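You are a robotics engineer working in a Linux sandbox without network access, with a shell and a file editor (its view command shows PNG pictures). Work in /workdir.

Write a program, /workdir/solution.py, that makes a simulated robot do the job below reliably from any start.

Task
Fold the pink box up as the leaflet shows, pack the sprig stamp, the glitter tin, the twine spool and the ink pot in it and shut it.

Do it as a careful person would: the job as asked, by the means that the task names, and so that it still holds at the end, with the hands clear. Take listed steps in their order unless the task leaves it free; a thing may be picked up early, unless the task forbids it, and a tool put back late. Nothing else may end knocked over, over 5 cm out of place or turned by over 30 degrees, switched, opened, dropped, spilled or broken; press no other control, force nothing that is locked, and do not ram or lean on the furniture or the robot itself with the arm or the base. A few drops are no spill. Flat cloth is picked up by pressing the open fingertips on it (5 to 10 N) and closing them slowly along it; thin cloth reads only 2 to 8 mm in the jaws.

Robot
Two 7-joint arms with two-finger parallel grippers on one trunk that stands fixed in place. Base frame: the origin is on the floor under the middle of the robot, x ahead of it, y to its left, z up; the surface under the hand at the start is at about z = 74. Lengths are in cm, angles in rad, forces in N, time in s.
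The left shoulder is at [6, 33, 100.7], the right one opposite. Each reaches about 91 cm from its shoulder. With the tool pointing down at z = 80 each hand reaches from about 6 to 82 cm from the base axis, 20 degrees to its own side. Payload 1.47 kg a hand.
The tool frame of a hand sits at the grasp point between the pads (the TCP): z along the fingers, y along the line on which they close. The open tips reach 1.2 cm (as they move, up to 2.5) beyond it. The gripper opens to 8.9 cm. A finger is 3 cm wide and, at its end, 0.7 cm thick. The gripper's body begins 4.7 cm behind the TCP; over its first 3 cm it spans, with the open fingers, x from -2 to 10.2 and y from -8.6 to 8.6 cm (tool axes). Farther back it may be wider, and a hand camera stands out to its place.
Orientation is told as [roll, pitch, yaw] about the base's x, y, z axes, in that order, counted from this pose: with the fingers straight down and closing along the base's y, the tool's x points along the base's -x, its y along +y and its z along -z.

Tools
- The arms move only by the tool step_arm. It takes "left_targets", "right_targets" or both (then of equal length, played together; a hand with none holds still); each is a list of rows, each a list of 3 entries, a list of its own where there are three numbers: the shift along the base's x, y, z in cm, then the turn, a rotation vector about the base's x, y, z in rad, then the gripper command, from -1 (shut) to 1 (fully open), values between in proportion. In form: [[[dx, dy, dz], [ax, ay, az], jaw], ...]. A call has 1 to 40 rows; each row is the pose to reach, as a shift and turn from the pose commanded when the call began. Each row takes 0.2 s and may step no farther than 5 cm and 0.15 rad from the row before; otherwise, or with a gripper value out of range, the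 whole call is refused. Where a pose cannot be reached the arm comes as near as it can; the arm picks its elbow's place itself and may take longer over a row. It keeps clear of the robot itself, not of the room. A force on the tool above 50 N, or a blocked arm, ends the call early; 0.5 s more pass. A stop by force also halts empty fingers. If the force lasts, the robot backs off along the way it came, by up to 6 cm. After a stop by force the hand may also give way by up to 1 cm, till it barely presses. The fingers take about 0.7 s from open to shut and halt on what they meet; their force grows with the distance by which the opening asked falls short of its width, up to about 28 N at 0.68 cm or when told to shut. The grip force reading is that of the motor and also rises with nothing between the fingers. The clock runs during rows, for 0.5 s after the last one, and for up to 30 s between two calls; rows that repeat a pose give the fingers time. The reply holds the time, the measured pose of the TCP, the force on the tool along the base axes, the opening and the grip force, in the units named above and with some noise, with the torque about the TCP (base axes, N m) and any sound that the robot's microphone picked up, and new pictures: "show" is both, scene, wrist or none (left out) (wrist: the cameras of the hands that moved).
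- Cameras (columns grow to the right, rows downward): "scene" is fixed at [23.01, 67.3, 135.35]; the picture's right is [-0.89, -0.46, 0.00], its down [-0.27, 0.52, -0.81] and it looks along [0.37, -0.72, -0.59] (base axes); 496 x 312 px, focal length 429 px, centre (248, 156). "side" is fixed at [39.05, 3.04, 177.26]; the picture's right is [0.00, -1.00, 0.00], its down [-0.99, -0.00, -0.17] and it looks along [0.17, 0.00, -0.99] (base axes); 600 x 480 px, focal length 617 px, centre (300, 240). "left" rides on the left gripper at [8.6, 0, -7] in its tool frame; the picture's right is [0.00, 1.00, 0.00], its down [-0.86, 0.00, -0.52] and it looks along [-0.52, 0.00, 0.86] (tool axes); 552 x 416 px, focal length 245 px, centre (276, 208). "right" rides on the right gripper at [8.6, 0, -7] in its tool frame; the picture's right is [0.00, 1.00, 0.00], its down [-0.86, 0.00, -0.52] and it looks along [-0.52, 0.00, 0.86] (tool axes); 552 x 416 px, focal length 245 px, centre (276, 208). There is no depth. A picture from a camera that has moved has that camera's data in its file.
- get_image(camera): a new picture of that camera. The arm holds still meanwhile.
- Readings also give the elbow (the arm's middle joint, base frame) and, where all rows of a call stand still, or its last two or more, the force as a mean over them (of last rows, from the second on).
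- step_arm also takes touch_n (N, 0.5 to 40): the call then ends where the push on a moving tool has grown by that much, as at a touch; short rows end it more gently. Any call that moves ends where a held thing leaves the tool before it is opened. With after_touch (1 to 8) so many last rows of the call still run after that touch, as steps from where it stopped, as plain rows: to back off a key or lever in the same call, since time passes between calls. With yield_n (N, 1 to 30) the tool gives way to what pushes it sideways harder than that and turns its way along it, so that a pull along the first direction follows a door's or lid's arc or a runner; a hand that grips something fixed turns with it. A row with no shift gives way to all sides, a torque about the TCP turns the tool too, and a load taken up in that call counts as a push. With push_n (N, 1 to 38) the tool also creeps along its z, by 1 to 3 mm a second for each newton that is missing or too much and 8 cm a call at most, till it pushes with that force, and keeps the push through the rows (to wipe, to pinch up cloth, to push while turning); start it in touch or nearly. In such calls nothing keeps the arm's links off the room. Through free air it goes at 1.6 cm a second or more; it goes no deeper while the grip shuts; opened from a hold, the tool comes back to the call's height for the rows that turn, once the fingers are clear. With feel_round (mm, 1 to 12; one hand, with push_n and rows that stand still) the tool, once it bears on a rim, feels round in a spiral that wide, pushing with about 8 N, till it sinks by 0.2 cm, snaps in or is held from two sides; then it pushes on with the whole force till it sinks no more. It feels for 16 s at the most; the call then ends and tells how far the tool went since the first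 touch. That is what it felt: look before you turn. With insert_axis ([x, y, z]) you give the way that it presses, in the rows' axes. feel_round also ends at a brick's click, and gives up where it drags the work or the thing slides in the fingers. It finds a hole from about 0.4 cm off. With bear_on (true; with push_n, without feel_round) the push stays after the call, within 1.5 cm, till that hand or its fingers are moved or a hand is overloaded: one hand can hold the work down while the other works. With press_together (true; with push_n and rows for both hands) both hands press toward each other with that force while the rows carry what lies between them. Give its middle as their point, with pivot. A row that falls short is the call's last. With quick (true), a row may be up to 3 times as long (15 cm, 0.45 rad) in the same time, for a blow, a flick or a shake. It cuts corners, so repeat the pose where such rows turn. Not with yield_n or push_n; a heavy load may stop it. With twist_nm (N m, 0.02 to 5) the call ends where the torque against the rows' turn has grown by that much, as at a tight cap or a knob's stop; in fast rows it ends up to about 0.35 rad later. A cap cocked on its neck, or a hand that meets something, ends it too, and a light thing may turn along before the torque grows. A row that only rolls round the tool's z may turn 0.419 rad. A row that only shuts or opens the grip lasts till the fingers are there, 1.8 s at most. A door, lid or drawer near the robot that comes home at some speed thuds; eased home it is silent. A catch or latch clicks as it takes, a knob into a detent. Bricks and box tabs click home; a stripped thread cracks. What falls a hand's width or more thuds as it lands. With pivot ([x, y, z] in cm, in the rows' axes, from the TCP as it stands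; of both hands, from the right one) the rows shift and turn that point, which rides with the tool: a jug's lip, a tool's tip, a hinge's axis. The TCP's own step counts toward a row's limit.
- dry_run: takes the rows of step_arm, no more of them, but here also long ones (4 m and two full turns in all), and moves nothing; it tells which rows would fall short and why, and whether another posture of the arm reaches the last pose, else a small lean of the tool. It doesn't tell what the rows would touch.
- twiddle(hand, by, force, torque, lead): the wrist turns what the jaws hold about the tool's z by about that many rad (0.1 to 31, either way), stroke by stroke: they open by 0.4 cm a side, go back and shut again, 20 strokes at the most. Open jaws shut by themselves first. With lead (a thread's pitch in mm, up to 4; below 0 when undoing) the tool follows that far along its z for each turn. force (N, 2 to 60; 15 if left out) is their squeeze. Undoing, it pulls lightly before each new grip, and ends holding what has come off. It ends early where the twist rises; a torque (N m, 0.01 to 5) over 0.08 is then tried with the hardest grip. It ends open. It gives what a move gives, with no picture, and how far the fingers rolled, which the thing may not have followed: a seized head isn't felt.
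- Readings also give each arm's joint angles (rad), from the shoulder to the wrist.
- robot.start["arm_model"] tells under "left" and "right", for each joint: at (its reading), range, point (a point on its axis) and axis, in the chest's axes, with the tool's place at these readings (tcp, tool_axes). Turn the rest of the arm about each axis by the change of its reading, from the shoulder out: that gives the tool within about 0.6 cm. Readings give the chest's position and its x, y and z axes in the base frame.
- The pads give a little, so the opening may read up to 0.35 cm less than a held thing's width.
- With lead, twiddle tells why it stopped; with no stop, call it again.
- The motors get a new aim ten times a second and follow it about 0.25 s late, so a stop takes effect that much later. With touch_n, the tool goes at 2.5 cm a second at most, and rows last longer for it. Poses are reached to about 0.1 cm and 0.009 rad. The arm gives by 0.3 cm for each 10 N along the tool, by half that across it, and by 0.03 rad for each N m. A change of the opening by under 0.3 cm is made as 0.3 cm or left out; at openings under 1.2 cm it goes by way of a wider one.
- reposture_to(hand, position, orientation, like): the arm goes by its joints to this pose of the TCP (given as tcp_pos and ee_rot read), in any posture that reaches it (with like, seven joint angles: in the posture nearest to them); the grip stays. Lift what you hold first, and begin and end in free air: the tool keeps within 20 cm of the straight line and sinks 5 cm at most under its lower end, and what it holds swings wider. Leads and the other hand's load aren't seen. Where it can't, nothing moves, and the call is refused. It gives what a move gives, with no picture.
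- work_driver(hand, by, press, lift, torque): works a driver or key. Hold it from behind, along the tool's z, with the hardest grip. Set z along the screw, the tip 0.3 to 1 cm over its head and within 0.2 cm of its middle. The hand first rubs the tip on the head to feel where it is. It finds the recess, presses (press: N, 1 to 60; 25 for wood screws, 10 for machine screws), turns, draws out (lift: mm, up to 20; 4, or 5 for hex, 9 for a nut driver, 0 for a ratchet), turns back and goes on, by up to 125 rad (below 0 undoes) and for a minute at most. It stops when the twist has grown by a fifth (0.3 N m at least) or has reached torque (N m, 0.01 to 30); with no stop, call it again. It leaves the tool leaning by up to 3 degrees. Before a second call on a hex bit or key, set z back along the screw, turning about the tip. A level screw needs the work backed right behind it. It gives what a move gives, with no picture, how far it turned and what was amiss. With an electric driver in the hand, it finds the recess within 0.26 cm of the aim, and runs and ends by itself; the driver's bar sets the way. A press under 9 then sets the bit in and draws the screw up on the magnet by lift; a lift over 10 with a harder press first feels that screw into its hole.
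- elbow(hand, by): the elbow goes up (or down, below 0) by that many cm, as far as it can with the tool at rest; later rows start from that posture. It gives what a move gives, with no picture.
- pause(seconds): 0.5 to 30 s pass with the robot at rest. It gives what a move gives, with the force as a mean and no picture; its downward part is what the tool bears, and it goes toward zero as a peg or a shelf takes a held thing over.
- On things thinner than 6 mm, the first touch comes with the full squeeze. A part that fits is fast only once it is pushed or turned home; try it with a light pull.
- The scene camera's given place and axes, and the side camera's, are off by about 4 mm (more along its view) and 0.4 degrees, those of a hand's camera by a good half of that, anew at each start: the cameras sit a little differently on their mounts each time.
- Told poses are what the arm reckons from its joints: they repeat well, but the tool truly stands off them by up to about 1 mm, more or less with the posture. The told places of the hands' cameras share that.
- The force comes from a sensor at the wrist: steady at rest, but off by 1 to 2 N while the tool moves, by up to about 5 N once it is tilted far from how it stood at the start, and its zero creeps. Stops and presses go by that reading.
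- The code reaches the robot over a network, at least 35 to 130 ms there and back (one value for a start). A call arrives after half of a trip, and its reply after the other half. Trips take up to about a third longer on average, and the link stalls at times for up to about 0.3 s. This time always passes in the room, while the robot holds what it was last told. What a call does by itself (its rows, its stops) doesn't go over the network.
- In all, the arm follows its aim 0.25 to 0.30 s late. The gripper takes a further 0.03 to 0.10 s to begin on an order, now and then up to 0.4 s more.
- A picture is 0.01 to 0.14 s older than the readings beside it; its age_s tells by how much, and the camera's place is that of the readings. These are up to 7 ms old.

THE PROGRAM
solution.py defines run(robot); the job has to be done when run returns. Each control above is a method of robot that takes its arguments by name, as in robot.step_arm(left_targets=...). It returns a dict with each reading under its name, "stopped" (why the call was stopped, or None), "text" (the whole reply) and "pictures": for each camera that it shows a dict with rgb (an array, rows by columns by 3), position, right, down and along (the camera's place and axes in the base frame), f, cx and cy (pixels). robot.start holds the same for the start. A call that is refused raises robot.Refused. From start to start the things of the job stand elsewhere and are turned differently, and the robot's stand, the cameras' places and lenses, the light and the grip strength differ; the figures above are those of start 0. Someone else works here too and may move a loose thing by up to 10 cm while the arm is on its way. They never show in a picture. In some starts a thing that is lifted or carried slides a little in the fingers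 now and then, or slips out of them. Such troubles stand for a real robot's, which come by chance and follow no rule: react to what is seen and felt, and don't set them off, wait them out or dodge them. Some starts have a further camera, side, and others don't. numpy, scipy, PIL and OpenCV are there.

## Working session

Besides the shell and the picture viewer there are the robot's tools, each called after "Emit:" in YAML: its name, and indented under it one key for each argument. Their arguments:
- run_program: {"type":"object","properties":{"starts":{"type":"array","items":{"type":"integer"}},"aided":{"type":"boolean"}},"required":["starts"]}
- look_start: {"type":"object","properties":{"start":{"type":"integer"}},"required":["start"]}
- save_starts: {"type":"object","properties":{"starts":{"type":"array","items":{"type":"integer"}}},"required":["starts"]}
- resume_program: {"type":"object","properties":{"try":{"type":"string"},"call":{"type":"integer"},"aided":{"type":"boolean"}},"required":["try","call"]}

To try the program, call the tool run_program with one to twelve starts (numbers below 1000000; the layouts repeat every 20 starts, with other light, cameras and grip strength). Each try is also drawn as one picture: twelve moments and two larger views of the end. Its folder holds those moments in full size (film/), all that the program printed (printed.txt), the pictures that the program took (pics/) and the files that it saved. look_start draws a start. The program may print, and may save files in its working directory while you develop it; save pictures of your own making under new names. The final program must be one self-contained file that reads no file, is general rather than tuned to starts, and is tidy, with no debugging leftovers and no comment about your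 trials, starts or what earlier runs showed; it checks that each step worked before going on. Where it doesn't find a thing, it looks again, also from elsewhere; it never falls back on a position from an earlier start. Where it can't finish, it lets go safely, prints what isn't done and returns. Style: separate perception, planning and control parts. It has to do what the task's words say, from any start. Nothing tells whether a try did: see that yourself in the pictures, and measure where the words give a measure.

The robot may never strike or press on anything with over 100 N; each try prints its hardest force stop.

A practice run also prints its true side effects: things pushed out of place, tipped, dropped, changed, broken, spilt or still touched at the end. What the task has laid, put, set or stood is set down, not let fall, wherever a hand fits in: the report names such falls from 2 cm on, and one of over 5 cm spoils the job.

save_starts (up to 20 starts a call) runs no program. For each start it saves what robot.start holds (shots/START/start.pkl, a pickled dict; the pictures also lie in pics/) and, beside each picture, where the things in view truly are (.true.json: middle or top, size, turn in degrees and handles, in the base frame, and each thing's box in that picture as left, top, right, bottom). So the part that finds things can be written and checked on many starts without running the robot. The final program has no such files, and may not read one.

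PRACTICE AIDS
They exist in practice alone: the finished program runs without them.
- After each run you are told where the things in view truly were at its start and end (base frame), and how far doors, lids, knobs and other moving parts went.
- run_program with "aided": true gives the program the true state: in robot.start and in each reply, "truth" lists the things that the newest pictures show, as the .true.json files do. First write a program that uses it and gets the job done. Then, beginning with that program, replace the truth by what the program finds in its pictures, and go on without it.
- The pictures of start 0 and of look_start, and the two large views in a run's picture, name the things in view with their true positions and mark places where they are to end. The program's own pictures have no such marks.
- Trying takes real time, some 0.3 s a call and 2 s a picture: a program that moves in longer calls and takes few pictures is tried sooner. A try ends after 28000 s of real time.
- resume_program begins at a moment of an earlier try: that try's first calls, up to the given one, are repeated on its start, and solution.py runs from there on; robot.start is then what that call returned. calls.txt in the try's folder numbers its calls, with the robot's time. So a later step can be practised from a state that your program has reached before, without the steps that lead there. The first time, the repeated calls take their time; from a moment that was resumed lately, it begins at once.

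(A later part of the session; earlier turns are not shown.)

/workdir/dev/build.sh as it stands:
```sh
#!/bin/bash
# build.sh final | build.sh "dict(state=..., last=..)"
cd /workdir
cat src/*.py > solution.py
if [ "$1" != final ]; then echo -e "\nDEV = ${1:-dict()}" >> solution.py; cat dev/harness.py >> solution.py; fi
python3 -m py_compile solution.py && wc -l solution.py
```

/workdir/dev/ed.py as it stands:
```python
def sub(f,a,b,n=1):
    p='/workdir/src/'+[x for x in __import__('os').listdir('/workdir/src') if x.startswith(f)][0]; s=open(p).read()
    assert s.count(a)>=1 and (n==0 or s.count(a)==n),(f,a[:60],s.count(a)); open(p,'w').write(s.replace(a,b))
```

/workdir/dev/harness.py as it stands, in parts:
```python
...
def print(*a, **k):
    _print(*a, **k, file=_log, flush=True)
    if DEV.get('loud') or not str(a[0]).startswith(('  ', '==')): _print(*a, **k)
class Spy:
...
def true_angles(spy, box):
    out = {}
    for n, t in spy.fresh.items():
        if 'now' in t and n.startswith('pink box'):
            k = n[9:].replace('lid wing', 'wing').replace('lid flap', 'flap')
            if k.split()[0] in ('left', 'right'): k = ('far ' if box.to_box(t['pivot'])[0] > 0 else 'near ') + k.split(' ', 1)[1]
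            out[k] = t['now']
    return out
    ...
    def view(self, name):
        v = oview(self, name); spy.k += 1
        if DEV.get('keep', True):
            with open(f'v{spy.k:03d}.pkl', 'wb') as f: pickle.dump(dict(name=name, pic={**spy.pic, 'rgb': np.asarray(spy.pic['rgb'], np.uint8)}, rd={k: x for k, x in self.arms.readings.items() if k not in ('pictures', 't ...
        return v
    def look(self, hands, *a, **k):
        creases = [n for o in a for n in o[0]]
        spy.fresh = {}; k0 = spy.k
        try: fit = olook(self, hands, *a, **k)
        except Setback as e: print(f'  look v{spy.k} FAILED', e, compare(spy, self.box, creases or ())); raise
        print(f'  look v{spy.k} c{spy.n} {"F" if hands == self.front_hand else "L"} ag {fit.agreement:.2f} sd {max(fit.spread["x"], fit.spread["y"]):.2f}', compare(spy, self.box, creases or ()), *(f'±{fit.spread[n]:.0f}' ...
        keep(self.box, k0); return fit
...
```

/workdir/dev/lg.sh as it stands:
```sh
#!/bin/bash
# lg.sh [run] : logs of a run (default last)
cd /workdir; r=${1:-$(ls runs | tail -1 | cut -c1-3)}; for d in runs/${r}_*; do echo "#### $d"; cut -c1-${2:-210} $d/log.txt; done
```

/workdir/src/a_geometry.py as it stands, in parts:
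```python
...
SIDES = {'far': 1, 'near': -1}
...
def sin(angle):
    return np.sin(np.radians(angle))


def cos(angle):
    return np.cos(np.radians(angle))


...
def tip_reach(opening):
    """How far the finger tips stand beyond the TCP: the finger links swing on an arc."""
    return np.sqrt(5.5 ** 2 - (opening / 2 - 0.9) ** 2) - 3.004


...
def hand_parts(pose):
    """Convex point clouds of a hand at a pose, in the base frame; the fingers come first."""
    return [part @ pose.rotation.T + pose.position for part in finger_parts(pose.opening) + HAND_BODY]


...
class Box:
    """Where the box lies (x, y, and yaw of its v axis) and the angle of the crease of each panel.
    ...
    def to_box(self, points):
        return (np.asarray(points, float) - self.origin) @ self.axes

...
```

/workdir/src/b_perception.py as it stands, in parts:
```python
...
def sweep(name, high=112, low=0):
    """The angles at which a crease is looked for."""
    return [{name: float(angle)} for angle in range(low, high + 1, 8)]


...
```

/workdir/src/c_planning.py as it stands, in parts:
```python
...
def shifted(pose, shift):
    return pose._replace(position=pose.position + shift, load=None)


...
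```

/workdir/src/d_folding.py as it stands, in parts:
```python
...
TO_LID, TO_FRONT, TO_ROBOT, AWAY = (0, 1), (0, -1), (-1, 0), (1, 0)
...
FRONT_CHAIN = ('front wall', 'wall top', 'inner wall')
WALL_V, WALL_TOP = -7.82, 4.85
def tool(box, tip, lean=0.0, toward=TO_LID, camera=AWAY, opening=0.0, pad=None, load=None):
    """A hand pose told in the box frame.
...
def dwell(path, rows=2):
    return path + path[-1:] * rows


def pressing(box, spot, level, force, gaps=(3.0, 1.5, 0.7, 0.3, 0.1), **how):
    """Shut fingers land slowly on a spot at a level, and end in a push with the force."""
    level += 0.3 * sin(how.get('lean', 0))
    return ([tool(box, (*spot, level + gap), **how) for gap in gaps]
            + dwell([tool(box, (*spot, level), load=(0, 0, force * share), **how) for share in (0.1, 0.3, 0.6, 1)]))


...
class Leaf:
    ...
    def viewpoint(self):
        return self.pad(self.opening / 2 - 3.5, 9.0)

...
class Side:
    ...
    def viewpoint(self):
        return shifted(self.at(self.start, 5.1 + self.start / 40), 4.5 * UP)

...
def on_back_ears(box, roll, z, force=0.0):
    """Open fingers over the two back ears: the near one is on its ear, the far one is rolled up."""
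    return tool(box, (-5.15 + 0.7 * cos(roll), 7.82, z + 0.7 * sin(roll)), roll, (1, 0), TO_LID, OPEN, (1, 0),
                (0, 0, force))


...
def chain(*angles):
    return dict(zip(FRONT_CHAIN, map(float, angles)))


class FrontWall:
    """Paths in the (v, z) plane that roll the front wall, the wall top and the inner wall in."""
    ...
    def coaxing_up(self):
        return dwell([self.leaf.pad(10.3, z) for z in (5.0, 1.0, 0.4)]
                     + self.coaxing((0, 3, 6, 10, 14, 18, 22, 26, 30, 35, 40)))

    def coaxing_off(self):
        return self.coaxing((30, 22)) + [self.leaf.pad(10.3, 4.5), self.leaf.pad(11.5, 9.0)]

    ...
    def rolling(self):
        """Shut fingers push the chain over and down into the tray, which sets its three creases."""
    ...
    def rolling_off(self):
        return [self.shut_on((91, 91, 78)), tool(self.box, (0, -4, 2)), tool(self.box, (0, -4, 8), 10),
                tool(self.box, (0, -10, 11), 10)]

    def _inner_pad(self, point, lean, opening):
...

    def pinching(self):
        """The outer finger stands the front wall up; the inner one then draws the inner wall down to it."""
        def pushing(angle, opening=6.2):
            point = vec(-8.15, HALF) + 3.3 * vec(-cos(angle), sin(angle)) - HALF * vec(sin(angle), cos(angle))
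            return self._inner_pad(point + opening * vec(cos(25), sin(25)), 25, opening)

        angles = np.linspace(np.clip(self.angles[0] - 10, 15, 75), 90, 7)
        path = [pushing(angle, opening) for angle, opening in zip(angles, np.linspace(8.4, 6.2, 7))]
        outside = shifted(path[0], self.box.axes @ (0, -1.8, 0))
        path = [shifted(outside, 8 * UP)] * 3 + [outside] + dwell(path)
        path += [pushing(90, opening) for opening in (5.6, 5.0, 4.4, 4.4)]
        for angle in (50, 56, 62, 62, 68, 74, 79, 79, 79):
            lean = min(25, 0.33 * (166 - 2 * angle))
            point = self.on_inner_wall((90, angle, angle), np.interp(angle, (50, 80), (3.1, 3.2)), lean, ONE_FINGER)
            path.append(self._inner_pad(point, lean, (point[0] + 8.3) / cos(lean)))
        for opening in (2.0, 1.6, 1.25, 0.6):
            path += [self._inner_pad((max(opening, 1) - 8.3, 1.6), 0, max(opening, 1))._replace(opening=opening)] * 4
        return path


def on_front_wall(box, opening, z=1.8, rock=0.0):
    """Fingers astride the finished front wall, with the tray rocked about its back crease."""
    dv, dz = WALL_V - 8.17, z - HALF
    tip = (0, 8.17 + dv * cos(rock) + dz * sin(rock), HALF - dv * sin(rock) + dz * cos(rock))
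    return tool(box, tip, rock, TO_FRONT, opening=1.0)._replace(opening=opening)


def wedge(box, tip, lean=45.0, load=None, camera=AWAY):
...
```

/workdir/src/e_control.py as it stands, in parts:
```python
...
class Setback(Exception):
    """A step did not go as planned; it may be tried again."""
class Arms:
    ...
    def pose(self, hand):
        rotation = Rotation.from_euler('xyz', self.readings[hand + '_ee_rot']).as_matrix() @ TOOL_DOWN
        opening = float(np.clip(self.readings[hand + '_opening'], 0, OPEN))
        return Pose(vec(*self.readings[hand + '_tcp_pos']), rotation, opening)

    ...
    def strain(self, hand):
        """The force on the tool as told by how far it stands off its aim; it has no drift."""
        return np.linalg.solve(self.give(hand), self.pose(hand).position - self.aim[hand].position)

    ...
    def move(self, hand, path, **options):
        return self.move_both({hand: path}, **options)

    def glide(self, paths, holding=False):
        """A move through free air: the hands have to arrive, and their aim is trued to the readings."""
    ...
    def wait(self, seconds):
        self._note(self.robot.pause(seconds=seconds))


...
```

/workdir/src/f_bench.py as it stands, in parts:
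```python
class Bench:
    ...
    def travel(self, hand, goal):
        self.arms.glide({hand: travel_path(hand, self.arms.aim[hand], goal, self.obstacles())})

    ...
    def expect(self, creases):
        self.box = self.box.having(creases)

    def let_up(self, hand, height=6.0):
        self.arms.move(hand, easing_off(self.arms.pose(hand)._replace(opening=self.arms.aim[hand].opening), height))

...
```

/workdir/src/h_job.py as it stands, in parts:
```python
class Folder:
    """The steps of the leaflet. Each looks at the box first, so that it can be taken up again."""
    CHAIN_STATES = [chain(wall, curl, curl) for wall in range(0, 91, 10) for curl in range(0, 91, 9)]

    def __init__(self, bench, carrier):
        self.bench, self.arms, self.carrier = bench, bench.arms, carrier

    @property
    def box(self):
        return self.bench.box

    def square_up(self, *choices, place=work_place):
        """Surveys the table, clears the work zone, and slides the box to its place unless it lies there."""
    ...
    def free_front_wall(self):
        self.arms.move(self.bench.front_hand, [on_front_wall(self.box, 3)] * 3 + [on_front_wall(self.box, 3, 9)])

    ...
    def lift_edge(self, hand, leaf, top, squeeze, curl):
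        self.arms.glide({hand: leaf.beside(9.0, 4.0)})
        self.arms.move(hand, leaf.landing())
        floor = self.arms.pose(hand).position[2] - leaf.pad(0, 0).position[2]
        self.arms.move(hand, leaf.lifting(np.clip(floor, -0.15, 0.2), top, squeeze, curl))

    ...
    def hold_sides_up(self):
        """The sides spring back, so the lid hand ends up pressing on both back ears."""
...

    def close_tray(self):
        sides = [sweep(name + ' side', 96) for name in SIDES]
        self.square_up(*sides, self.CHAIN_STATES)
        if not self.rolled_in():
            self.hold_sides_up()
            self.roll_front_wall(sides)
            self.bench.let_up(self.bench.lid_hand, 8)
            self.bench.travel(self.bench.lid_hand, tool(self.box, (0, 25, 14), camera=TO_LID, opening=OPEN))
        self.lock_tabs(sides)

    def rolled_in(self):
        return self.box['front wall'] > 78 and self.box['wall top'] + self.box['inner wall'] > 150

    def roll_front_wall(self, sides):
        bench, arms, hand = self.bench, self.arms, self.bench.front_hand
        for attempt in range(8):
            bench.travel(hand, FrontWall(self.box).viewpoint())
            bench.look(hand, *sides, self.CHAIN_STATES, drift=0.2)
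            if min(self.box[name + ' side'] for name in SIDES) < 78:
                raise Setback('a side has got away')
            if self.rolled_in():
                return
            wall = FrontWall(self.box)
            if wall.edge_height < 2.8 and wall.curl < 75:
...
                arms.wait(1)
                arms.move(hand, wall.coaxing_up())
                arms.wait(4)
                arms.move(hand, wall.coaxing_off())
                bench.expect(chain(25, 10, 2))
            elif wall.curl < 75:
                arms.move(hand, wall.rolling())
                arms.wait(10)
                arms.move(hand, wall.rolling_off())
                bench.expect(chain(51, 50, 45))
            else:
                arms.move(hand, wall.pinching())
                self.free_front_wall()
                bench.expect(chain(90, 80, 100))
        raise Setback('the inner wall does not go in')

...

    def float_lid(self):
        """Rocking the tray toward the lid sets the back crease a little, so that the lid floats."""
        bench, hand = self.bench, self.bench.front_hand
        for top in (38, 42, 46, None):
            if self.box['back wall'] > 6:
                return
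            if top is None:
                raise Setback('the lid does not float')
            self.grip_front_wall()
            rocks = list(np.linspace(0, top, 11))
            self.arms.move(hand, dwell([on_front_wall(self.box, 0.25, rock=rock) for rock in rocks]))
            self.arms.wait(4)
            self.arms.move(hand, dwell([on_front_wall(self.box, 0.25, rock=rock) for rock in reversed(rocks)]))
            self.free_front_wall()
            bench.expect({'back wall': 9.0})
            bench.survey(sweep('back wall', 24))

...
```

Emit:
resume_program:
  try: "053_start1"
  call: 163
  aided: true

```text
start 1: the program ran to its end; ended at 418 s after 18 calls; force stops 0; side effects: kit box left back ear is still touched; kit box right back ear is still touched; picture: runs/054_start1/film.png
truly, at the start (base frame, cm): pink box middle [50.2, 6.5, 74.1], turned 174.0 degrees; sprig stamp middle [46.7, -33.4, 75.1], turned 28.0 degrees; pink box inside top [50.2, 6.4, 74.3], turned 174.0 degrees; glitter tin middle [70.8, 35.1, 75.0], turned -50.0 degrees; twine spool middle [65.7, -11.8, 75.0], turned -30.0 degrees; ink pot middle [83.6, 27.0, 75.0], turned -155.0 degrees; pink box left lid wing middle [57.9, -15.0, 74.1], turned to 0.0 degrees (shut 90.0, open 0.0); pink box lid flap middle [47.1, -23.1, 74.1], turned to 0.0 degrees (shut 90.0, open 0.0); pink box lid middle [48.1, -13.7, 74.1], turned to 0.0 degrees (shut 90.0, open 0.0); pink box right front ear middle [40.5, 18.3, 74.1], turned to -0.0 degrees (shut 90.0, open 0.0); pink box inner wall middle [51.9, 22.0, 74.1], turned to 0.0 degrees (shut 90.0, open 0.0); pink box left back ear middle [60.0, -4.9, 74.1], turned to 0.0 degrees (shut 90.0, open 0.0); pink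 box wall top middle [51.6, 19.5, 74.1], turned to -0.0 degrees (shut 90.0, open 0.0); pink box front wall middle [51.3, 16.9, 74.1], turned to -0.0 degrees (shut 90.0, open 0.0); pink box back wall middle [49.1, -3.8, 74.1], turned to -0.0 degrees (shut 90.0, open 0.0); pink box right lid wing middle [38.2, -12.9, 74.1], turned to 0.0 degrees (shut 90.0, open 0.0)
truly, at the end (base frame, cm): pink box middle [52.3, 7.1, 74.1], turned 178.0 degrees; sprig stamp middle [46.9, -42.5, 75.1], turned 27.0 degrees; pink box inside top [52.3, 6.9, 74.3], turned 178.0 degrees; glitter tin middle [70.8, 35.1, 75.0], turned -50.0 degrees; twine spool middle [65.5, -37.2, 75.0], turned -30.0 degrees; ink pot middle [83.6, 27.0, 75.0], turned -155.0 degrees; pink box back wall middle [52.0, -3.3, 74.2], turned to 0.3 degrees (shut 90.0, open 0.0); pink box right back ear middle [46.1, -0.4, 76.3], turned to 92.8 degrees (shut 90.0, open 0.0); pink box inner wall middle [52.6, 15.9, 79.2], turned to 67.0 degrees (shut 90.0, open 0.0); pink box left back ear middle [58.1, -0.9, 76.3], turned to 89.7 degrees (shut 90.0, open 0.0); pink box wall top middle [52.6, 18.0, 78.1], turned to 40.4 degrees (shut 90.0, open 0.0); pink box front wall middle [52.6, 16.6, 75.9], turned to 52.1 degrees (shut 90.0, open 0.0); pink box right front ear middle [46.8, 15.1, 76.3], turned to 89.8 degrees (shut 90.0, open 0.0); pink box left front ear middle [58.3, 14.8, 76.3], turned to 89.3 degrees (shut 90.0, open 0.0); pink box right side middle [43.7, 7.4, 76.4], turned to 92.0 degrees (shut 90.0, open 0.0); pink box left side middle [60.9, 6.8, 76.4], turned to 92.0 degrees (shut 90.0, open 0.0)
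truly, parts that move: pink box left lid wing turns from 90 (shut) to 0 (open) degrees: 0 at the start, 0 to 0 on the way, 0 at the end; pink box lid flap turns from 90 (shut) to 0 (open) degrees: 0 at the start, 0 to 0 on the way, 0 at the end; pink box lid turns from 90 (shut) to 0 (open) degrees: 0 at the start, 0 to 0 on the way, -0 at the end; pink box right front ear turns from 90 (shut) to 0 (open) degrees: -0 at the start, -0 to 91.6 on the way, 89.8 at the end; pink box inner wall turns from 90 (shut) to 0 (open) degrees: 0 at the start, 0 to 114.1 on the way, 67 at the end; pink box left back ear turns from 90 (shut) to 0 (open) degrees: 0 at the start, 0 to 90.6 on the way, 89.7 at the end; pink box wall top turns from 90 (shut) to 0 (open) degrees: -0 at the start, -0 to 70.5 on the way, 40.4 at the end; pink box front wall turns from 90 (shut) to 0 (open) degrees: -0 at the start, -0 to 90.4 on the way, 52.1 at the end
```

```bash
cd /workdir; dev/lg.sh
```

```text
#### runs/054_start1
   pinched tip [ 0.25 -7.8   1.73] w 0.91 strain [4.17 0.31 0.23] f [ 1.63 -1.76  3.4 ] grip 9.2
    {'wall_top': 65.7, 'inner_wall': 114.1, 'front_wall': 90.4, 'back_wall': 0.0}
   8 tip [ 0.25 -7.8   1.73] w 0.91 strain [4.14 0.3  8.27] f [ 1.91 -2.38  9.6 ] grip 9.2
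    {'wall_top': 65.7, 'inner_wall': 114.1, 'front_wall': 90.3, 'back_wall': 0.0}
   16 tip [ 0.18 -7.81  1.46] w 0.97 strain [ 4.37  0.56 12.34] f [ 3.65 -1.44 13.5 ] grip 9.8
    {'wall_top': 65.8, 'inner_wall': 114.0, 'front_wall': 90.3, 'back_wall': 0.0}
   24 tip [ 0.09 -7.82  0.98] w 0.97 strain [ 6.48  1.64 11.82] f [ 4.7  -0.08 12.9 ] grip 9.5
    {'inner_wall': 113.7, 'front_wall': 90.2, 'wall_top': 66.1, 'back_wall': 0.0}
   30 tip [-0.01 -7.83  0.58] w 0.97 strain [ 7.48  2.23 11.99] f [ 4.89 -0.29 13.3 ] grip 9.1
    {'inner_wall': 113.5, 'front_wall': 90.2, 'wall_top': 66.3, 'back_wall': 0.0}
   34 tip [-0.11 -7.83  0.34] w 0.97 strain [ 6.82  2.36 13.79] f [ 5.04  0.8  14.4 ] grip 9.1
    {'inner_wall': 113.4, 'front_wall': 90.2, 'wall_top': 66.5, 'back_wall': 0.0}
   34 tip [-0.13 -7.83  0.33] w 0.97 strain [ 4.68  1.72 18.05] f [ 3.82  0.35 17.5 ] grip 9.0
    {'inner_wall': 113.2, 'front_wall': 90.2, 'wall_top': 66.6, 'back_wall': 0.0}
    {'back_wall': 0.3, 'inner_wall': 67.0, 'wall_top': 40.4, 'front_wall': 52.1}
```

```bash
cd /workdir; cat > dev/x.py <<'E'
def st(t):
    b=bench.box; p=arms.pose(F); print('  ',t,'tip',b.to_box(p.position+p.rotation[:,2]*tip_reach(p.opening)),'w',round(p.opening,2),'strain',arms.strain(F)@b.axes,'grip',arms.readings[F+'_grasp_force'],end=' ')
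def tr():
    spy.fresh={}; bench.eyes.view(F); A=true_angles(spy,bench.box); print('   ',[A.get(k) for k in FRONT_CHAIN])
wall=FrontWall(bench.box); arms.move(F,wall.pinching()[:-8]); st('1.6'); tr()
for w in (1.25,0.95):
    arms.move(F,[wall._inner_pad((max(w,1)-8.3,2.2),0,max(w,1))._replace(opening=w)]*4); st(w); tr()
for f,z in ((0,2.2),(10,2.2),(20,2.2),(28,2.1),(34,2.0),(36,1.8)):
    arms.move(F,[tool(bench.box,(0,-7.8,z),opening=1.0,load=(0,0,f))._replace(opening=0.0)]*4); st(f); tr()
    if 'click' in arms.sounds: break
arms.move(F,[on_front_wall(bench.box,0.0,2.0)]*2)
folder.free_front_wall(); tr()
E
dev/build.sh "dict(state='/workdir/runs/053_start1/v010.pkl',snippet='/workdir/dev/x.py')"
```

```text
2072 solution.py
```

Emit:
resume_program:
  try: "053_start1"
  call: 163
  aided: true

```text
start 1: the program ran to its end; ended at 421 s after 21 calls; force stops 0; side effects: kit box left back ear is still touched; kit box right back ear is still touched; picture: runs/055_start1/film.png
truly, at the start (base frame, cm): pink box middle [50.2, 6.5, 74.1], turned 174.0 degrees; sprig stamp middle [46.7, -33.4, 75.1], turned 28.0 degrees; pink box inside top [50.2, 6.4, 74.3], turned 174.0 degrees; glitter tin middle [70.8, 35.1, 75.0], turned -50.0 degrees; twine spool middle [65.7, -11.8, 75.0], turned -30.0 degrees; ink pot middle [83.6, 27.0, 75.0], turned -155.0 degrees; pink box left lid wing middle [57.9, -15.0, 74.1], turned to 0.0 degrees (shut 90.0, open 0.0); pink box lid flap middle [47.1, -23.1, 74.1], turned to 0.0 degrees (shut 90.0, open 0.0); pink box lid middle [48.1, -13.7, 74.1], turned to 0.0 degrees (shut 90.0, open 0.0); pink box right front ear middle [40.5, 18.3, 74.1], turned to -0.0 degrees (shut 90.0, open 0.0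); pink box inner wall middle [51.9, 22.0, 74.1], turned to 0.0 degrees (shut 90.0, open 0.0); pink box left back ear middle [60.0, -4.9, 74.1], turned to 0.0 degrees (shut 90.0, open 0.0); pink box wall top middle [51.6, 19.5, 74.1], turned to -0.0 degrees (shut 90.0, open 0.0); pink box front wall middle [51.3, 16.9, 74.1], turned to -0.0 degrees (shut 90.0, open 0.0); pink box back wall middle [49.1, -3.8, 74.1], turned to -0.0 degrees (shut 90.0, open 0.0); pink box right lid wing middle [38.2, -12.9, 74.1], turned to 0.0 degrees (shut 90.0, open 0.0)
truly, at the end (base frame, cm): pink box middle [52.2, 7.1, 74.1], turned 179.0 degrees; pink box inside top [52.2, 6.9, 74.3], turned 179.0 degrees; glitter tin middle [70.8, 35.1, 75.0], turned -50.0 degrees; twine spool middle [65.5, -37.2, 75.0], turned -30.0 degrees; ink pot middle [83.6, 27.0, 75.0], turned -155.0 degrees; pink box back wall middle [51.9, -3.3, 74.2], turned to 0.3 degrees (shut 90.0, open 0.0); pink box right back ear middle [46.0, -0.4, 76.3], turned to 93.6 degrees (shut 90.0, open 0.0); pink box inner wall middle [52.3, 15.9, 79.1], turned to 67.8 degrees (shut 90.0, open 0.0); pink box left back ear middle [58.0, -0.9, 76.3], turned to 89.3 degrees (shut 90.0, open 0.0); pink box wall top middle [52.4, 18.0, 78.1], turned to 40.4 degrees (shut 90.0, open 0.0); pink box front wall middle [52.4, 16.7, 75.9], turned to 52.1 degrees (shut 90.0, open 0.0); pink box left front ear middle [58.0, 14.8, 76.3], turned to 89.3 degrees (shut 90.0, open 0.0); pink box right front ear middle [46.6, 15.1, 76.3], turned to 89.7 degrees (shut 90.0, open 0.0); pink box right side middle [43.6, 7.3, 76.4], turned to 92.0 degrees (shut 90.0, open 0.0); pink box left side middle [60.7, 6.9, 76.4], turned to 91.9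 degrees (shut 90.0, open 0.0); pink box lid middle [51.7, -13.2, 74.2], turned to -0.4 degrees (shut 90.0, open 0.0)
truly, parts that move: pink box left lid wing turns from 90 (shut) to 0 (open) degrees: 0 at the start, 0 to 0 on the way, 0 at the end; pink box lid flap turns from 90 (shut) to 0 (open) degrees: 0 at the start, 0 to 0 on the way, 0 at the end; pink box lid turns from 90 (shut) to 0 (open) degrees: 0 at the start, -0.4 to 0 on the way, -0.4 at the end; pink box right front ear turns from 90 (shut) to 0 (open) degrees: -0 at the start, -0 to 90 on the way, 89.7 at the end; pink box inner wall turns from 90 (shut) to 0 (open) degrees: 0 at the start, 0 to 114.5 on the way, 67.8 at the end; pink box left back ear turns from 90 (shut) to 0 (open) degrees: 0 at the start, 0 to 90.4 on the way, 89.3 at the end; pink box wall top turns from 90 (shut) to 0 (open) degrees: -0 at the start, -0 to 66.3 on the way, 40.4 at the end; pink box front wall turns from 90 (shut) to 0 (open) degrees: -0 at the start, -0 to 90.4 on the way, 52.1 at the end
```

```bash
cd /workdir; dev/lg.sh
```

```text
#### runs/055_start1
   1.6 tip [ 0.25 -7.41  1.79] w 1.73 strain [3.86 1.24 1.35] grip 3.4     [90.4, 65.4, 100.0]
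   1.25 tip [ 0.22 -7.6   2.15] w 1.37 strain [ 5.59  1.7  -3.67] grip 3.5     [90.3, 65.5, 106.8]
   0.95 tip [ 0.17 -7.72  2.19] w 1.12 strain [ 3.87  1.44 -2.02] grip 3.5     [90.2, 65.5, 111.6]
   0 tip [ 0.18 -7.82  2.01] w 0.97 strain [ 6.08  1.27 -6.25] grip 25.6     [90.2, 65.4, 114.4]
   10 tip [ 0.12 -7.9   1.82] w 0.97 strain [6.35 0.49 0.5 ] grip 25.8     [90.3, 65.4, 114.4]
   20 tip [ 0.12 -7.9   1.81] w 0.97 strain [ 5.96  0.32 10.54] grip 25.5     [90.3, 65.3, 114.5]
   28 tip [ 0.11 -7.9   1.8 ] w 0.97 strain [ 4.8  -0.   20.61] grip 25.9     [90.3, 65.4, 114.5]
   34 tip [ 0.11 -7.89  1.79] w 0.97 strain [ 3.39 -0.37 28.81] grip 25.7     [90.2, 65.6, 114.3]
   36 tip [ 0.12 -7.89  1.78] w 0.97 strain [ 1.3  -1.08 35.24] grip 25.6     [90.2, 66.3, 113.6]
    [52.1, 40.4, 67.8]
```

```bash
cd /workdir; cat > dev/x.py <<'E'
def st(t):
    b=bench.box; p=arms.pose(F); q=arms.pose(L); print('  ',t,'tip',b.to_box(p.position+p.rotation[:,2]*tip_reach(p.opening)),'w',round(p.opening,2),'strain',arms.strain(F)@b.axes,'Lz',round(q.position[2]-74-1.2,2),(arms.strain(L)@b.axes).round(),end=' ')
def tr():
    spy.fresh={}; bench.eyes.view(F); A=true_angles(spy,bench.box); print('   ',[A.get(k) for k in FRONT_CHAIN+('near side','far side')])
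wall=FrontWall(bench.box); P=wall.pinching(); arms.move(F,P[:17]); st('stood'); tr()
for z,f in ((3.5,12),(3.7,8)):
    arms.move(L,[on_back_ears(bench.box,0,z,f)]*3); st(z); tr()
arms.move(F,P[17:]); st('pinched'); tr()
for f,z in ((0,1.6),(10,1.6),(20,1.5),(28,1.4),(34,1.3)):
    arms.move(F,[tool(bench.box,(0,-7.8,z),opening=1.0,load=(0,0,f))._replace(opening=0.0)]*4); st(f); tr()
    if 'click' in arms.sounds: break
arms.move(F,[on_front_wall(bench.box,0.0,1.4)]*2)
folder.free_front_wall(); tr()
E
dev/build.sh "dict(state='/workdir/runs/053_start1/v010.pkl',snippet='/workdir/dev/x.py')"
```

```text
2072 solution.py
```

Emit:
resume_program:
  try: "053_start1"
  call: 163
  aided: true

```text
start 1: the program ran to its end; ended at 427 s after 22 calls; force stops 0; side effects: kit box right back ear is still touched; kit box left back ear is still touched; picture: runs/056_start1/film.png
truly, at the start (base frame, cm): pink box middle [50.2, 6.5, 74.1], turned 174.0 degrees; sprig stamp middle [46.7, -33.4, 75.1], turned 28.0 degrees; pink box inside top [50.2, 6.4, 74.3], turned 174.0 degrees; glitter tin middle [70.8, 35.1, 75.0], turned -50.0 degrees; twine spool middle [65.7, -11.8, 75.0], turned -30.0 degrees; ink pot middle [83.6, 27.0, 75.0], turned -155.0 degrees; pink box left lid wing middle [57.9, -15.0, 74.1], turned to 0.0 degrees (shut 90.0, open 0.0); pink box lid flap middle [47.1, -23.1, 74.1], turned to 0.0 degrees (shut 90.0, open 0.0); pink box lid middle [48.1, -13.7, 74.1], turned to 0.0 degrees (shut 90.0, open 0.0); pink box right front ear middle [40.5, 18.3, 74.1], turned to -0.0 degrees (shut 90.0, open 0.0); pink box inner wall middle [51.9, 22.0, 74.1], turned to 0.0 degrees (shut 90.0, open 0.0); pink box left back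 ear middle [60.0, -4.9, 74.1], turned to 0.0 degrees (shut 90.0, open 0.0); pink box wall top middle [51.6, 19.5, 74.1], turned to -0.0 degrees (shut 90.0, open 0.0); pink box front wall middle [51.3, 16.9, 74.1], turned to -0.0 degrees (shut 90.0, open 0.0); pink box back wall middle [49.1, -3.8, 74.1], turned to -0.0 degrees (shut 90.0, open 0.0); pink box right lid wing middle [38.2, -12.9, 74.1], turned to 0.0 degrees (shut 90.0, open 0.0)
truly, at the end (base frame, cm): pink box middle [52.2, 8.0, 74.2], turned 178.0 degrees; pink box inside top [52.2, 7.8, 74.3], turned 178.0 degrees; glitter tin middle [70.8, 35.1, 75.0], turned -50.0 degrees; twine spool middle [65.5, -37.2, 75.0], turned -30.0 degrees; ink pot middle [83.6, 27.0, 75.0], turned -155.0 degrees; pink box back wall middle [51.8, -2.5, 74.2], turned to 0.2 degrees (shut 90.0, open 0.0); pink box right back ear middle [45.6, -0.2, 76.5], turned to 76.1 degrees (shut 90.0, open 0.0); pink box inner wall middle [52.6, 16.8, 79.2], turned to 66.1 degrees (shut 90.0, open 0.0); pink box left back ear middle [58.1, -0.7, 76.5], turned to 75.9 degrees (shut 90.0, open 0.0); pink box wall top middle [52.7, 18.9, 78.1], turned to 40.5 degrees (shut 90.0, open 0.0); pink box front wall middle [52.6, 17.5, 76.0], turned to 51.8 degrees (shut 90.0, open 0.0); pink box right front ear middle [46.7, 16.0, 76.5], turned to 89.5 degrees (shut 90.0, open 0.0); pink box left front ear middle [58.4, 15.6, 76.6], turned to 88.4 degrees (shut 90.0, open 0.0); pink box lid middle [51.4, -12.4, 74.2], turned to -0.0 degrees (shut 90.0, open 0.0); pink box right side middle [43.5, 8.3, 76.4], turned to 88.1 degrees (shut 90.0, open 0.0); pink box left side middle [61.0, 7.6, 76.4], turned to 87.5 degrees (shut 90.0, open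 0.0)
truly, parts that move: pink box left lid wing turns from 90 (shut) to 0 (open) degrees: 0 at the start, 0 to 0 on the way, 0 at the end; pink box lid flap turns from 90 (shut) to 0 (open) degrees: 0 at the start, 0 to 0 on the way, 0 at the end; pink box lid turns from 90 (shut) to 0 (open) degrees: 0 at the start, 0 to 0 on the way, -0 at the end; pink box right front ear turns from 90 (shut) to 0 (open) degrees: -0 at the start, -0 to 90 on the way, 89.5 at the end; pink box inner wall turns from 90 (shut) to 0 (open) degrees: 0 at the start, 0 to 111.6 on the way, 66.1 at the end; pink box left back ear turns from 90 (shut) to 0 (open) degrees: 0 at the start, 0 to 90.5 on the way, 75.9 at the end; pink box wall top turns from 90 (shut) to 0 (open) degrees: -0 at the start, -0 to 69.3 on the way, 40.5 at the end; pink box front wall turns from 90 (shut) to 0 (open) degrees: -0 at the start, -0 to 90.1 on the way, 51.8 at the end
```

```bash
cd /workdir; dev/lg.sh
```

```text
#### runs/056_start1
   stood tip [ 0.1  -6.34  4.35] w 4.41 strain [ 2.59  0.15 -1.68] Lz 3.28 [-3. -0. 22.]     [87.3, 40.3, 54.2, 92.0, 92.0]
   3.5 tip [ 0.07 -6.34  4.35] w 4.41 strain [ 1.92  0.04 -1.36] Lz 3.37 [-0. -3.  9.]     [87.1, 40.3, 54.2, 92.0, 89.3]
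   3.7 tip [ 0.06 -6.33  4.34] w 4.41 strain [ 1.85  0.18 -1.51] Lz 3.43 [-0. -1.  3.]     [87.1, 40.3, 54.2, 91.7, 88.0]
   [170] stopped in row 9 (left hand): the held thing left the tool; the commanded pose is now the measured one
   pinched tip [ 0.01 -7.8   1.62] w 0.97 strain [-0.05 -0.07  0.35] Lz 3.37 [ 1. -1.  2.]     [90.1, 68.4, 111.5, 90.9, 88.2]
   0 tip [-0.02 -7.8   1.61] w 0.97 strain [-0.61 -0.11  0.45] Lz 3.37 [ 1. -1.  2.]     [90.1, 68.4, 111.6, 90.9, 88.2]
   10 tip [-0.03 -7.83  1.54] w 0.97 strain [-0.24 -0.4   9.11] Lz 3.37 [ 1. -1.  2.]     [90.1, 68.4, 111.5, 90.9, 88.2]
   20 tip [-0.03 -7.8   1.45] w 0.97 strain [-0.74 -0.25 19.49] Lz 3.38 [ 1. -0.  2.]     [90.0, 68.7, 111.3, 90.9, 88.2]
   28 tip [-0.04 -7.84  1.09] w 0.97 strain [ 1.2   0.2  22.15] Lz 3.38 [ 1. -0.  2.]     [90.0, 69.2, 110.8, 90.9, 88.2]
   34 tip [-0.04 -7.84  1.09] w 0.97 strain [ 0.25 -0.11 30.29] Lz 3.38 [ 1. -0.  2.]     [90.0, 69.3, 110.7, 90.9, 88.2]
    [51.8, 40.5, 66.1, 88.1, 87.5]
```

```bash
cd /workdir
cat > dev/t4.py <<'E'
exec(open('/workdir/dev/load.py').read())
b=Box(dict(x=50,y=7,yaw=270))
def gap(p,q): return cKDTree(np.vstack(hand_parts(p))).query(np.vstack(hand_parts(q)))[0].min()
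for uF in (3.5,4.5,5.5):
  F=tool(b,(uF,-7.8,1.6),opening=1.0)
  print(uF,[ (lean,az,round(gap(F,tool(b,(-6,-7.35,5.0),lean,(sin(az),-cos(az)),TO_FRONT)),1)) for lean in (25,35) for az in (0,20,40)])
E
python3 dev/t4.py
```

```text
3.5 [(25, 0, np.float64(0.3)), (25, 20, np.float64(0.5)), (25, 40, np.float64(0.8)), (35, 0, np.float64(0.3)), (35, 20, np.float64(1.1)), (35, 40, np.float64(2.0))]
4.5 [(25, 0, np.float64(0.2)), (25, 20, np.float64(0.6)), (25, 40, np.float64(1.7)), (35, 0, np.float64(0.7)), (35, 20, np.float64(1.5)), (35, 40, np.float64(3.0))]
5.5 [(25, 0, np.float64(0.1)), (25, 20, np.float64(1.6)), (25, 40, np.float64(2.7)), (35, 0, np.float64(0.3)), (35, 20, np.float64(2.3)), (35, 40, np.float64(3.9))]
```

```bash
cd /workdir; python3 - <<'E'
exec(open('/workdir/dev/ed.py').read())
sub('d',"        return tool(self.box, (0, *point), lean, TO_LID, AWAY, opening, TO_FRONT)","        return tool(self.box, (4.5, *point), lean, TO_LID, AWAY, opening, TO_FRONT)")
sub('d','''max(opening, 1))._replace(opening=opening)] * 4
        return path
''','''max(opening, 1))._replace(opening=opening)] * 4
        return path

    def pinching_off(self):
        return [self._inner_pad((-6.3, z), 0, 3.0) for z in (1.6, 1.6, 1.6, 9.0)]

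    def locking(self, force):
        """The other hand leans in beside the pinch and presses on the wall top."""
        return dwell(pressing(self.box, (-6.0, -7.5), WALL_TOP + 0.1, force, gaps=(5.0, 2.0, 0.9, 0.5, 0.2), lean=35,
                              toward=(sin(40), -cos(40)), camera=TO_FRONT), 4)
''')
p='/workdir/src/h_job.py'; s=open(p).read()
a=s.index("    def close_tray(self):"); b=s.index("    def float_lid(self):")
s=s[:a]+'''    def close_tray(self):
        self.square_up(*self.SIDE_STATES, self.CHAIN_STATES)
        if not self.rolled_in():
            self.hold_sides_up()
            self.roll_front_wall()
            self.pinch_front_wall()
        self.lock_tabs()

    def rolled_in(self):
        return self.box['front wall'] > 78 and self.box['wall top'] + self.box['inner wall'] > 150

    def tabs_clicked(self):
        return self.arms.sounds.count('click') >= 2

    def roll_front_wall(self):
        """Works on the front wall until its inner wall curls over into the tray."""
        bench, arms, hand = self.bench, self.arms, self.bench.front_hand
        for attempt in range(8):
            bench.travel(hand, FrontWall(self.box).viewpoint())
            bench.look(hand, *self.SIDE_STATES, self.CHAIN_STATES, drift=0.2)
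            if min(self.box[name + ' side'] for name in SIDES) < 78:
                raise Setback('a side has got away')
            wall = FrontWall(self.box)
            if wall.curl > 75:
                return
            if wall.edge_height < 2.8:
                self.lift_edge(hand, wall.leaf, 40, 0.45 + 0.15 * (attempt % 3), 0.5)
                arms.wait(1)
                arms.move(hand, wall.coaxing_up())
                arms.wait(4)
                arms.move(hand, wall.coaxing_off())
                bench.expect(chain(25, 10, 2))
            else:
                arms.move(hand, wall.rolling())
                arms.wait(10)
                arms.move(hand, wall.rolling_off())
                bench.expect(chain(51, 50, 45))
        raise Setback('the inner wall does not curl over')

    def pinch_front_wall(self):
        """The pinch traps the ears, which frees the lid hand to press the tabs into their slots."""
        bench, arms, front, back = self.bench, self.arms, self.bench.front_hand, self.bench.lid_hand
        wall = FrontWall(self.box)
        arms.move(front, wall.pinching())
        if not 0.7 < arms.pose(front).opening < 1.4:
            raise Setback('the fingers did not close on the front wall')
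        bench.expect({**chain(90, 90, 90), 'near side': 90.0, 'far side': 90.0})
        bench.let_up(back, 8)
        aside = shifted(wall.locking(0)[0], self.box.axes @ (0, 22, 2))
        bench.travel(back, shifted(arms.aim[back], self.box.axes @ (0, 10, 2)))
        bench.travel(back, aside)
        for force in (30, 38):
            if not self.tabs_clicked():
                arms.move(back, wall.locking(force))
                bench.let_up(back, 5)
        arms.glide({back: [aside]})
        arms.move(front, wall.pinching_off())

    def lock_tabs(self):
        """Checks that the inner wall stays in, and presses over each tab unless both have clicked."""
        bench, hand = self.bench, self.bench.front_hand
        for u in (-4.6, 4.6, 0.0, None):
            bench.travel(hand, FrontWall(self.box).viewpoint())
            bench.look(hand, *self.SIDE_STATES, self.CHAIN_STATES, drift=0.2)
            if not self.rolled_in():
                raise Setback('the inner wall has sprung out')
            if self.tabs_clicked() or u is None:
                bench.expect({**chain(90, 90, 90), 'near side': 90.0, 'far side': 90.0})
                return
            self.arms.move(hand, dwell(pressing(self.box, (u, -7.5), WALL_TOP, 38, gaps=(7, 3, 1.5, 0.7, 0.3)), 4))
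            bench.let_up(hand)

'''+s[b:]
s=s.replace("    CHAIN_STATES = [","    SIDE_STATES = [sweep(name + ' side', 96) for name in SIDES]\n    CHAIN_STATES = [")
open(p,'w').write(s)
E
cat > dev/x.py <<'E'
folder.pinch_front_wall(); folder.lock_tabs()
E
dev/build.sh "dict(state='/workdir/runs/053_start1/v010.pkl',snippet='/workdir/dev/x.py',then=3,retries=1)"
```

```text
2096 solution.py
```

Emit:
resume_program:
  try: "053_start1"
  call: 163
  aided: true

```text
start 1: the program ran to its end; ended at 896 s after 216 calls; force stops 0; side effects: none; picture: runs/057_start1/film.png
truly, at the start (base frame, cm): pink box middle [50.2, 6.5, 74.1], turned 174.0 degrees; sprig stamp middle [46.7, -33.4, 75.1], turned 28.0 degrees; pink box inside top [50.2, 6.4, 74.3], turned 174.0 degrees; glitter tin middle [70.8, 35.1, 75.0], turned -50.0 degrees; twine spool middle [65.7, -11.8, 75.0], turned -30.0 degrees; ink pot middle [83.6, 27.0, 75.0], turned -155.0 degrees; pink box left lid wing middle [57.9, -15.0, 74.1], turned to 0.0 degrees (shut 90.0, open 0.0); pink box lid flap middle [47.1, -23.1, 74.1], turned to 0.0 degrees (shut 90.0, open 0.0); pink box lid middle [48.1, -13.7, 74.1], turned to 0.0 degrees (shut 90.0, open 0.0); pink box right front ear middle [40.5, 18.3, 74.1], turned to -0.0 degrees (shut 90.0, open 0.0); pink box inner wall middle [51.9, 22.0, 74.1], turned to 0.0 degrees (shut 90.0, open 0.0); pink box left back ear middle [60.0, -4.9, 74.1], turned to 0.0 degrees (shut 90.0, open 0.0); pink box wall top middle [51.6, 19.5, 74.1], turned to -0.0 degrees (shut 90.0, open 0.0); pink box front wall middle [51.3, 16.9, 74.1], turned to -0.0 degrees (shut 90.0, open 0.0); pink box back wall middle [49.1, -3.8, 74.1],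 turned to -0.0 degrees (shut 90.0, open 0.0); pink box right lid wing middle [38.2, -12.9, 74.1], turned to 0.0 degrees (shut 90.0, open 0.0)
truly, at the end (base frame, cm): pink box middle [56.8, 8.7, 74.1], turned 180.0 degrees; pink box inside top [56.8, 8.5, 74.3], turned 180.0 degrees; glitter tin middle [53.3, 5.5, 75.3], turned 8.0 degrees; twine spool middle [50.9, 10.9, 76.0], turned -91.0 degrees; ink pot middle [60.7, 11.4, 75.4], turned -100.0 degrees; pink box right front ear middle [51.0, 16.5, 76.4], turned to 89.6 degrees (shut 90.0, open 0.0); pink box wall top middle [56.8, 16.5, 78.7], turned to 77.4 degrees (shut 90.0, open 0.0); pink box front wall middle [56.8, 16.9, 76.4], turned to 89.5 degrees (shut 90.0, open 0.0); pink box inner wall middle [56.8, 16.1, 76.6], turned to 101.5 degrees (shut 90.0, open 0.0); pink box right side middle [48.2, 8.7, 76.4], turned to 89.5 degrees (shut 90.0, open 0.0); pink box right lid wing middle [48.7, 8.2, 76.7], turned to 90.9 degrees (shut 90.0, open 0.0); pink box lid flap middle [56.8, 15.7, 76.4], turned to 85.3 degrees (shut 90.0, open 0.0); pink box lid middle [56.8, 8.0, 78.4], turned to 94.4 degrees (shut 90.0, open 0.0); pink box left front ear middle [62.7, 16.5, 76.4], turned to 89.6 degrees (shut 90.0, open 0.0)
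truly, parts that move: pink box left lid wing turns from 90 (shut) to 0 (open) degrees: 0 at the start, 0 to 155.1 on the way, 92.1 at the end; pink box lid flap turns from 90 (shut) to 0 (open) degrees: 0 at the start, 0 to 107.5 on the way, 85.3 at the end; pink box lid turns from 90 (shut) to 0 (open) degrees: 0 at the start, -0.7 to 94.4 on the way, 94.4 at the end; pink box right front ear turns from 90 (shut) to 0 (open) degrees: -0 at the start, -0 to 90 on the way, 89.6 at the end; pink box inner wall turns from 90 (shut) to 0 (open) degrees: 0 at the start, 0 to 114 on the way, 101.5 at the end; pink box left back ear turns from 90 (shut) to 0 (open) degrees: 0 at the start, 0 to 91.7 on the way, 89.7 at the end; pink box wall top turns from 90 (shut) to 0 (open) degrees: -0 at the start, -0 to 80.6 on the way, 77.4 at the end; pink box front wall turns from 90 (shut) to 0 (open) degrees: -0 at the start, -0 to 90.5 on the way, 89.5 at the end
Could not pack the items yet: the right hand fell short by 3.4 cm and 0.00 rad
While drawing back: the right hand fell short by 6.1 cm and 0.01 rad
The box is folded, packed and shut.
end call 379 t 895 views 55
```

```bash
cd /workdir; dev/lg.sh
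```

```text
#### runs/057_start1
   [164] stopped in row 34 (left hand): the held thing left the tool; the commanded pose is now the measured one
   [171] heard: click, click
  look v1 c176 F ag 0.99 sd 0.03 err uv [-0.24  0.  ] yaw -0.5 front_wall=90/90 wall_top=90/79 inner_wall=90/100 Fside=87/? Nside=92/89 ±1 ±1 ±2 ±10 ±10
== 3 fold the wings and the flap up (call 177, t 435)
  survey v3 box [52.2  7. ] 267.4 err uv [ 0.13 -0.02] yaw -0.6 wall_top=90/79 inner_wall=90/100 back_wall=-0/? flap=1/0 Fwing=-0/0 Nwing=-6/0
  look v4 c182 F ag 0.98 sd 0.03 err uv [-0.35 -0.26] yaw -0.3 wall_top=90/79 inner_wall=90/100
  survey v6 box [52.2  7.3] 267.3 err uv [0.1  0.01] yaw -0.7 wall_top=90/76 inner_wall=90/103 back_wall=8/?
  look v7 c193 L ag 1.00 sd 0.05 err uv [ 0.23 -0.01] yaw -0.7 wall_top=90/76 inner_wall=90/103 back_wall=9/9 ±1
  look v8 c199 L ag 0.99 sd 0.08 err uv [-0.01  0.01] yaw -0.8 base=3/? wall_top=90/76 inner_wall=90/103 back_wall=0/8 Fwing=32/31 ±3 ±10
  look v9 c204 L ag 0.99 sd 0.09 err uv [-0.07  0.01] yaw -0.7 base=4/? wall_top=90/76 inner_wall=90/103 back_wall=0/8 Fwing=93/93 ±1 ±10
  look v10 c208 L ag 0.99 sd 0.06 err uv [-0.16  0.32] yaw -0.4 wall_top=90/76 inner_wall=90/103 back_wall=10/9 ±1
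  look v11 c214 L ag 0.99 sd 0.08 err uv [-0.16  0.07] yaw -0.6 base=8/? wall_top=90/76 inner_wall=90/103 back_wall=0/8 Nwing=27/26 ±4 ±8
  look v12 c219 L ag 1.00 sd 0.08 err uv [-0.14  0.08] yaw -0.7 base=10/? wall_top=90/76 inner_wall=90/103 back_wall=0/8 Nwing=94/92 ±1 ±8
  look v13 c223 L ag 0.98 sd 0.05 err uv [-0.11  0.28] yaw -0.5 wall_top=90/76 inner_wall=90/103 back_wall=8/9 ±0
  look v14 c229 L ag 0.98 sd 0.09 err uv [-0.15  0.19] yaw -0.6 base=8/? inner_wall=90/103 back_wall=0/9 flap=28/29 ±7 ±10
  look v15 c233 L ag 0.98 sd 0.09 err uv [-0.11  0.23] yaw -0.8 base=8/? inner_wall=90/103 back_wall=0/9 flap=44/42 ±3 ±10
== 4 raise the back wall (call 235, t 605)
  survey v17 box [52.5  7.6] 267.3 err uv [ 0.13 -0.01] yaw -0.7 wall_top=90/76 inner_wall=90/103 back_wall=7/?
  look v18 c240 F ag 0.99 sd 0.03 err uv [-0.33 -0.19] yaw -0.5 wall_top=90/76 inner_wall=90/103
  survey v20 box [55.8  6.9] 269.4 err uv [0.14 0.06] yaw -0.6 wall_top=90/75 inner_wall=90/104 back_wall=8/?
  look v21 c248 F ag 0.99 sd 0.03 err uv [-0.31 -0.18] yaw -0.0 wall_top=90/75 inner_wall=90/104
  survey v23 box [55.8  7.3] 269.0 err uv [ 0.1  -0.03] yaw -1.0 wall_top=90/73 inner_wall=90/106 back_wall=41/?
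== 5 pack the items (call 258, t 681)
  survey v25 box [55.8  7.3] 269.0 err uv [ 0.1  -0.04] yaw -1.0 wall_top=90/73 inner_wall=90/106 back_wall=41/? sta[ 47. -42.]e0.1/0.90 spo[ 66. -37.]e0.2/0.87 tin[71. 35.]e0.3/0.84 pot[83. 27.]e0.2/0.79
  pick v26 left glitter tin [70.97 35.48] yaw 32 tilt 0 w 4.24 [0.17 0.38]
  look v27 c268 L ag 0.94 sd 0.06 err uv [0.22 0.05] yaw -1.0 wall_top=90/73 inner_wall=90/106 back_wall=41/? ±0
  look v28 c270 L ag 0.95 sd 0.06 err uv [ 0.21 -0.01] yaw -1.1 wall_top=90/73 inner_wall=90/106
  survey v30 box [55.8  7.3] 268.9 err uv [ 0.1  -0.03] yaw -1.1 wall_top=90/73 inner_wall=90/106 back_wall=41/? sta[ 47. -42.]e0.1/0.91 spo[ 66. -37.]e0.2/0.88 tin[52.  4.]e0.2/0.86 pot[83. 27.]e0.3/0.81
  pick v31 left ink pot [83.6  26.93] yaw 145 tilt 30 w 3.55 [-0.   -0.07]
   [299] left hand out of reach, approached as far as the arm can: row 1
   [300] reposture left [ 0.2  -0.32 -0.04  1.96  0.03  1.64 -2.81] 
  survey v33 box [55.8  7.5] 269.3 err uv [ 0.14 -0.18] yaw -0.7 wall_top=90/73 inner_wall=90/106 back_wall=41/? sta[ 47. -42.]e0.1/0.91 spo[ 66. -37.]e0.2/0.87 tin[53.  4.]e0.4/0.86 pot[66. 37.]e0.2/0.78
  pick v34 left ink pot [65.88 37.4 ] yaw 34 tilt 0 w 3.51 [-0.12  0.2 ]
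  look v35 c310 L ag 0.94 sd 0.07 err uv [0.22 0.03] yaw -1.0 wall_top=90/73 inner_wall=90/106 back_wall=41/? ±0
  look v36 c312 L ag 0.94 sd 0.06 err uv [0.22 0.05] yaw -1.0 wall_top=90/73 inner_wall=90/106
  survey v38 box [55.8  7.3] 269.0 err uv [ 0.11 -0.03] yaw -1.0 wall_top=90/73 inner_wall=90/106 back_wall=41/? sta[ 47. -42.]e0.1/0.90 pot[60. 10.]e0.5/0.90 spo[ 66. -37.]e0.3/0.87 tin[53.  4.]e0.6/0.87
  pick v39 right twine spool [ 65.52 -37.26] yaw 326 tilt 0 w 3.36 [ 0.02 -0.06]
  look v40 c327 F ag 0.99 sd 0.05 err uv [-0.09 -0.1 ] yaw -0.9 wall_top=90/73 back_wall=43/42 ±1
  look v41 c329 F ag 0.97 sd 0.22 err uv [-0.04 -0.12] yaw -0.9 wall_top=90/73 inner_wall=90/106
   [330] right hand out of reach, approached as far as the arm can: row 4 (row 4: joint 1 at its end (1 is at the shoulder); short by 0.4 cm and 0.0 rad)
Could not pack the items yet: the right hand fell short by 3.4 cm and 0.00 rad
   [333] right hand out of reach, approached as far as the arm can: row 5 (row 5: joint 1 at its end (1 is at the shoulder); short by 0.7 cm and 0.0 rad)
While drawing back: the right hand fell short by 6.1 cm and 0.01 rad
== 5 pack the items (call 336, t 799)
  survey v43 box [55.8  7.3] 268.9 err uv [ 0.09 -0.04] yaw -1.1 wall_top=90/73 inner_wall=90/106 back_wall=41/? sta[ 47. -42.]e0.1/0.92 pot[60. 10.]e0.5/0.90 tin[52.  4.]e0.2/0.86 spo[50. 10.]e0.5/0.69
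  pick v44 right sprig stamp [ 46.98 -42.68] yaw 296 tilt 0 w 4.01 [ 0.08 -0.18]
  look v45 c346 F ag 0.99 sd 0.05 err uv [-0.09 -0.09] yaw -1.0 wall_top=90/73 back_wall=42/? ±1
  look v46 c349 F ag 0.97 sd 0.14 err uv [-0.02 -0.1 ] yaw -1.1 wall_top=90/73 inner_wall=90/106
  survey v48 box [55.8  7.4] 268.9 err uv [ 0.08 -0.06] yaw -1.1 wall_top=90/73 inner_wall=90/106 back_wall=41/? tin[52.  4.]e0.2/0.85 sta[60.  5.]e0.8/0.84 pot[60. 10.]e0.5/0.80 spo[50. 10.]e0.5/0.68
== 6 shut the lid (call 357, t 835)
  survey v50 box [55.8  7.4] 269.1 err uv [ 0.09 -0.06] yaw -0.9 wall_top=90/73 inner_wall=90/106 back_wall=39/? lid=3/0 flap=44/42
  look v51 c361 F ag 0.97 sd 0.04 err uv [-0.34  0.07] yaw -0.0 wall_top=90/73 inner_wall=90/106 back_wall=41/42 lid=1/? ±3 ±3
  look v52 c369 F ag 0.98 sd 0.05 err uv [ 0.15 -0.  ] yaw 0.7 wall_top=90/77 lid=70/69 flap=38/32 ±0 ±10
  look v53 c372 F ag 0.98 sd 0.04 err uv [0.13 0.11] yaw -0.4 wall_top=90/77 lid=82/83 flap=86/91 ±0 ±7
  survey v55 box [56.9  8.7] 269.7 err uv [0.14 0.02] yaw -0.3 wall_top=90/77 inner_wall=90/102 back_wall=86/? lid=93/94 flap=86/85
The box is folded, packed and shut.
end call 379 t 895 views 55
```

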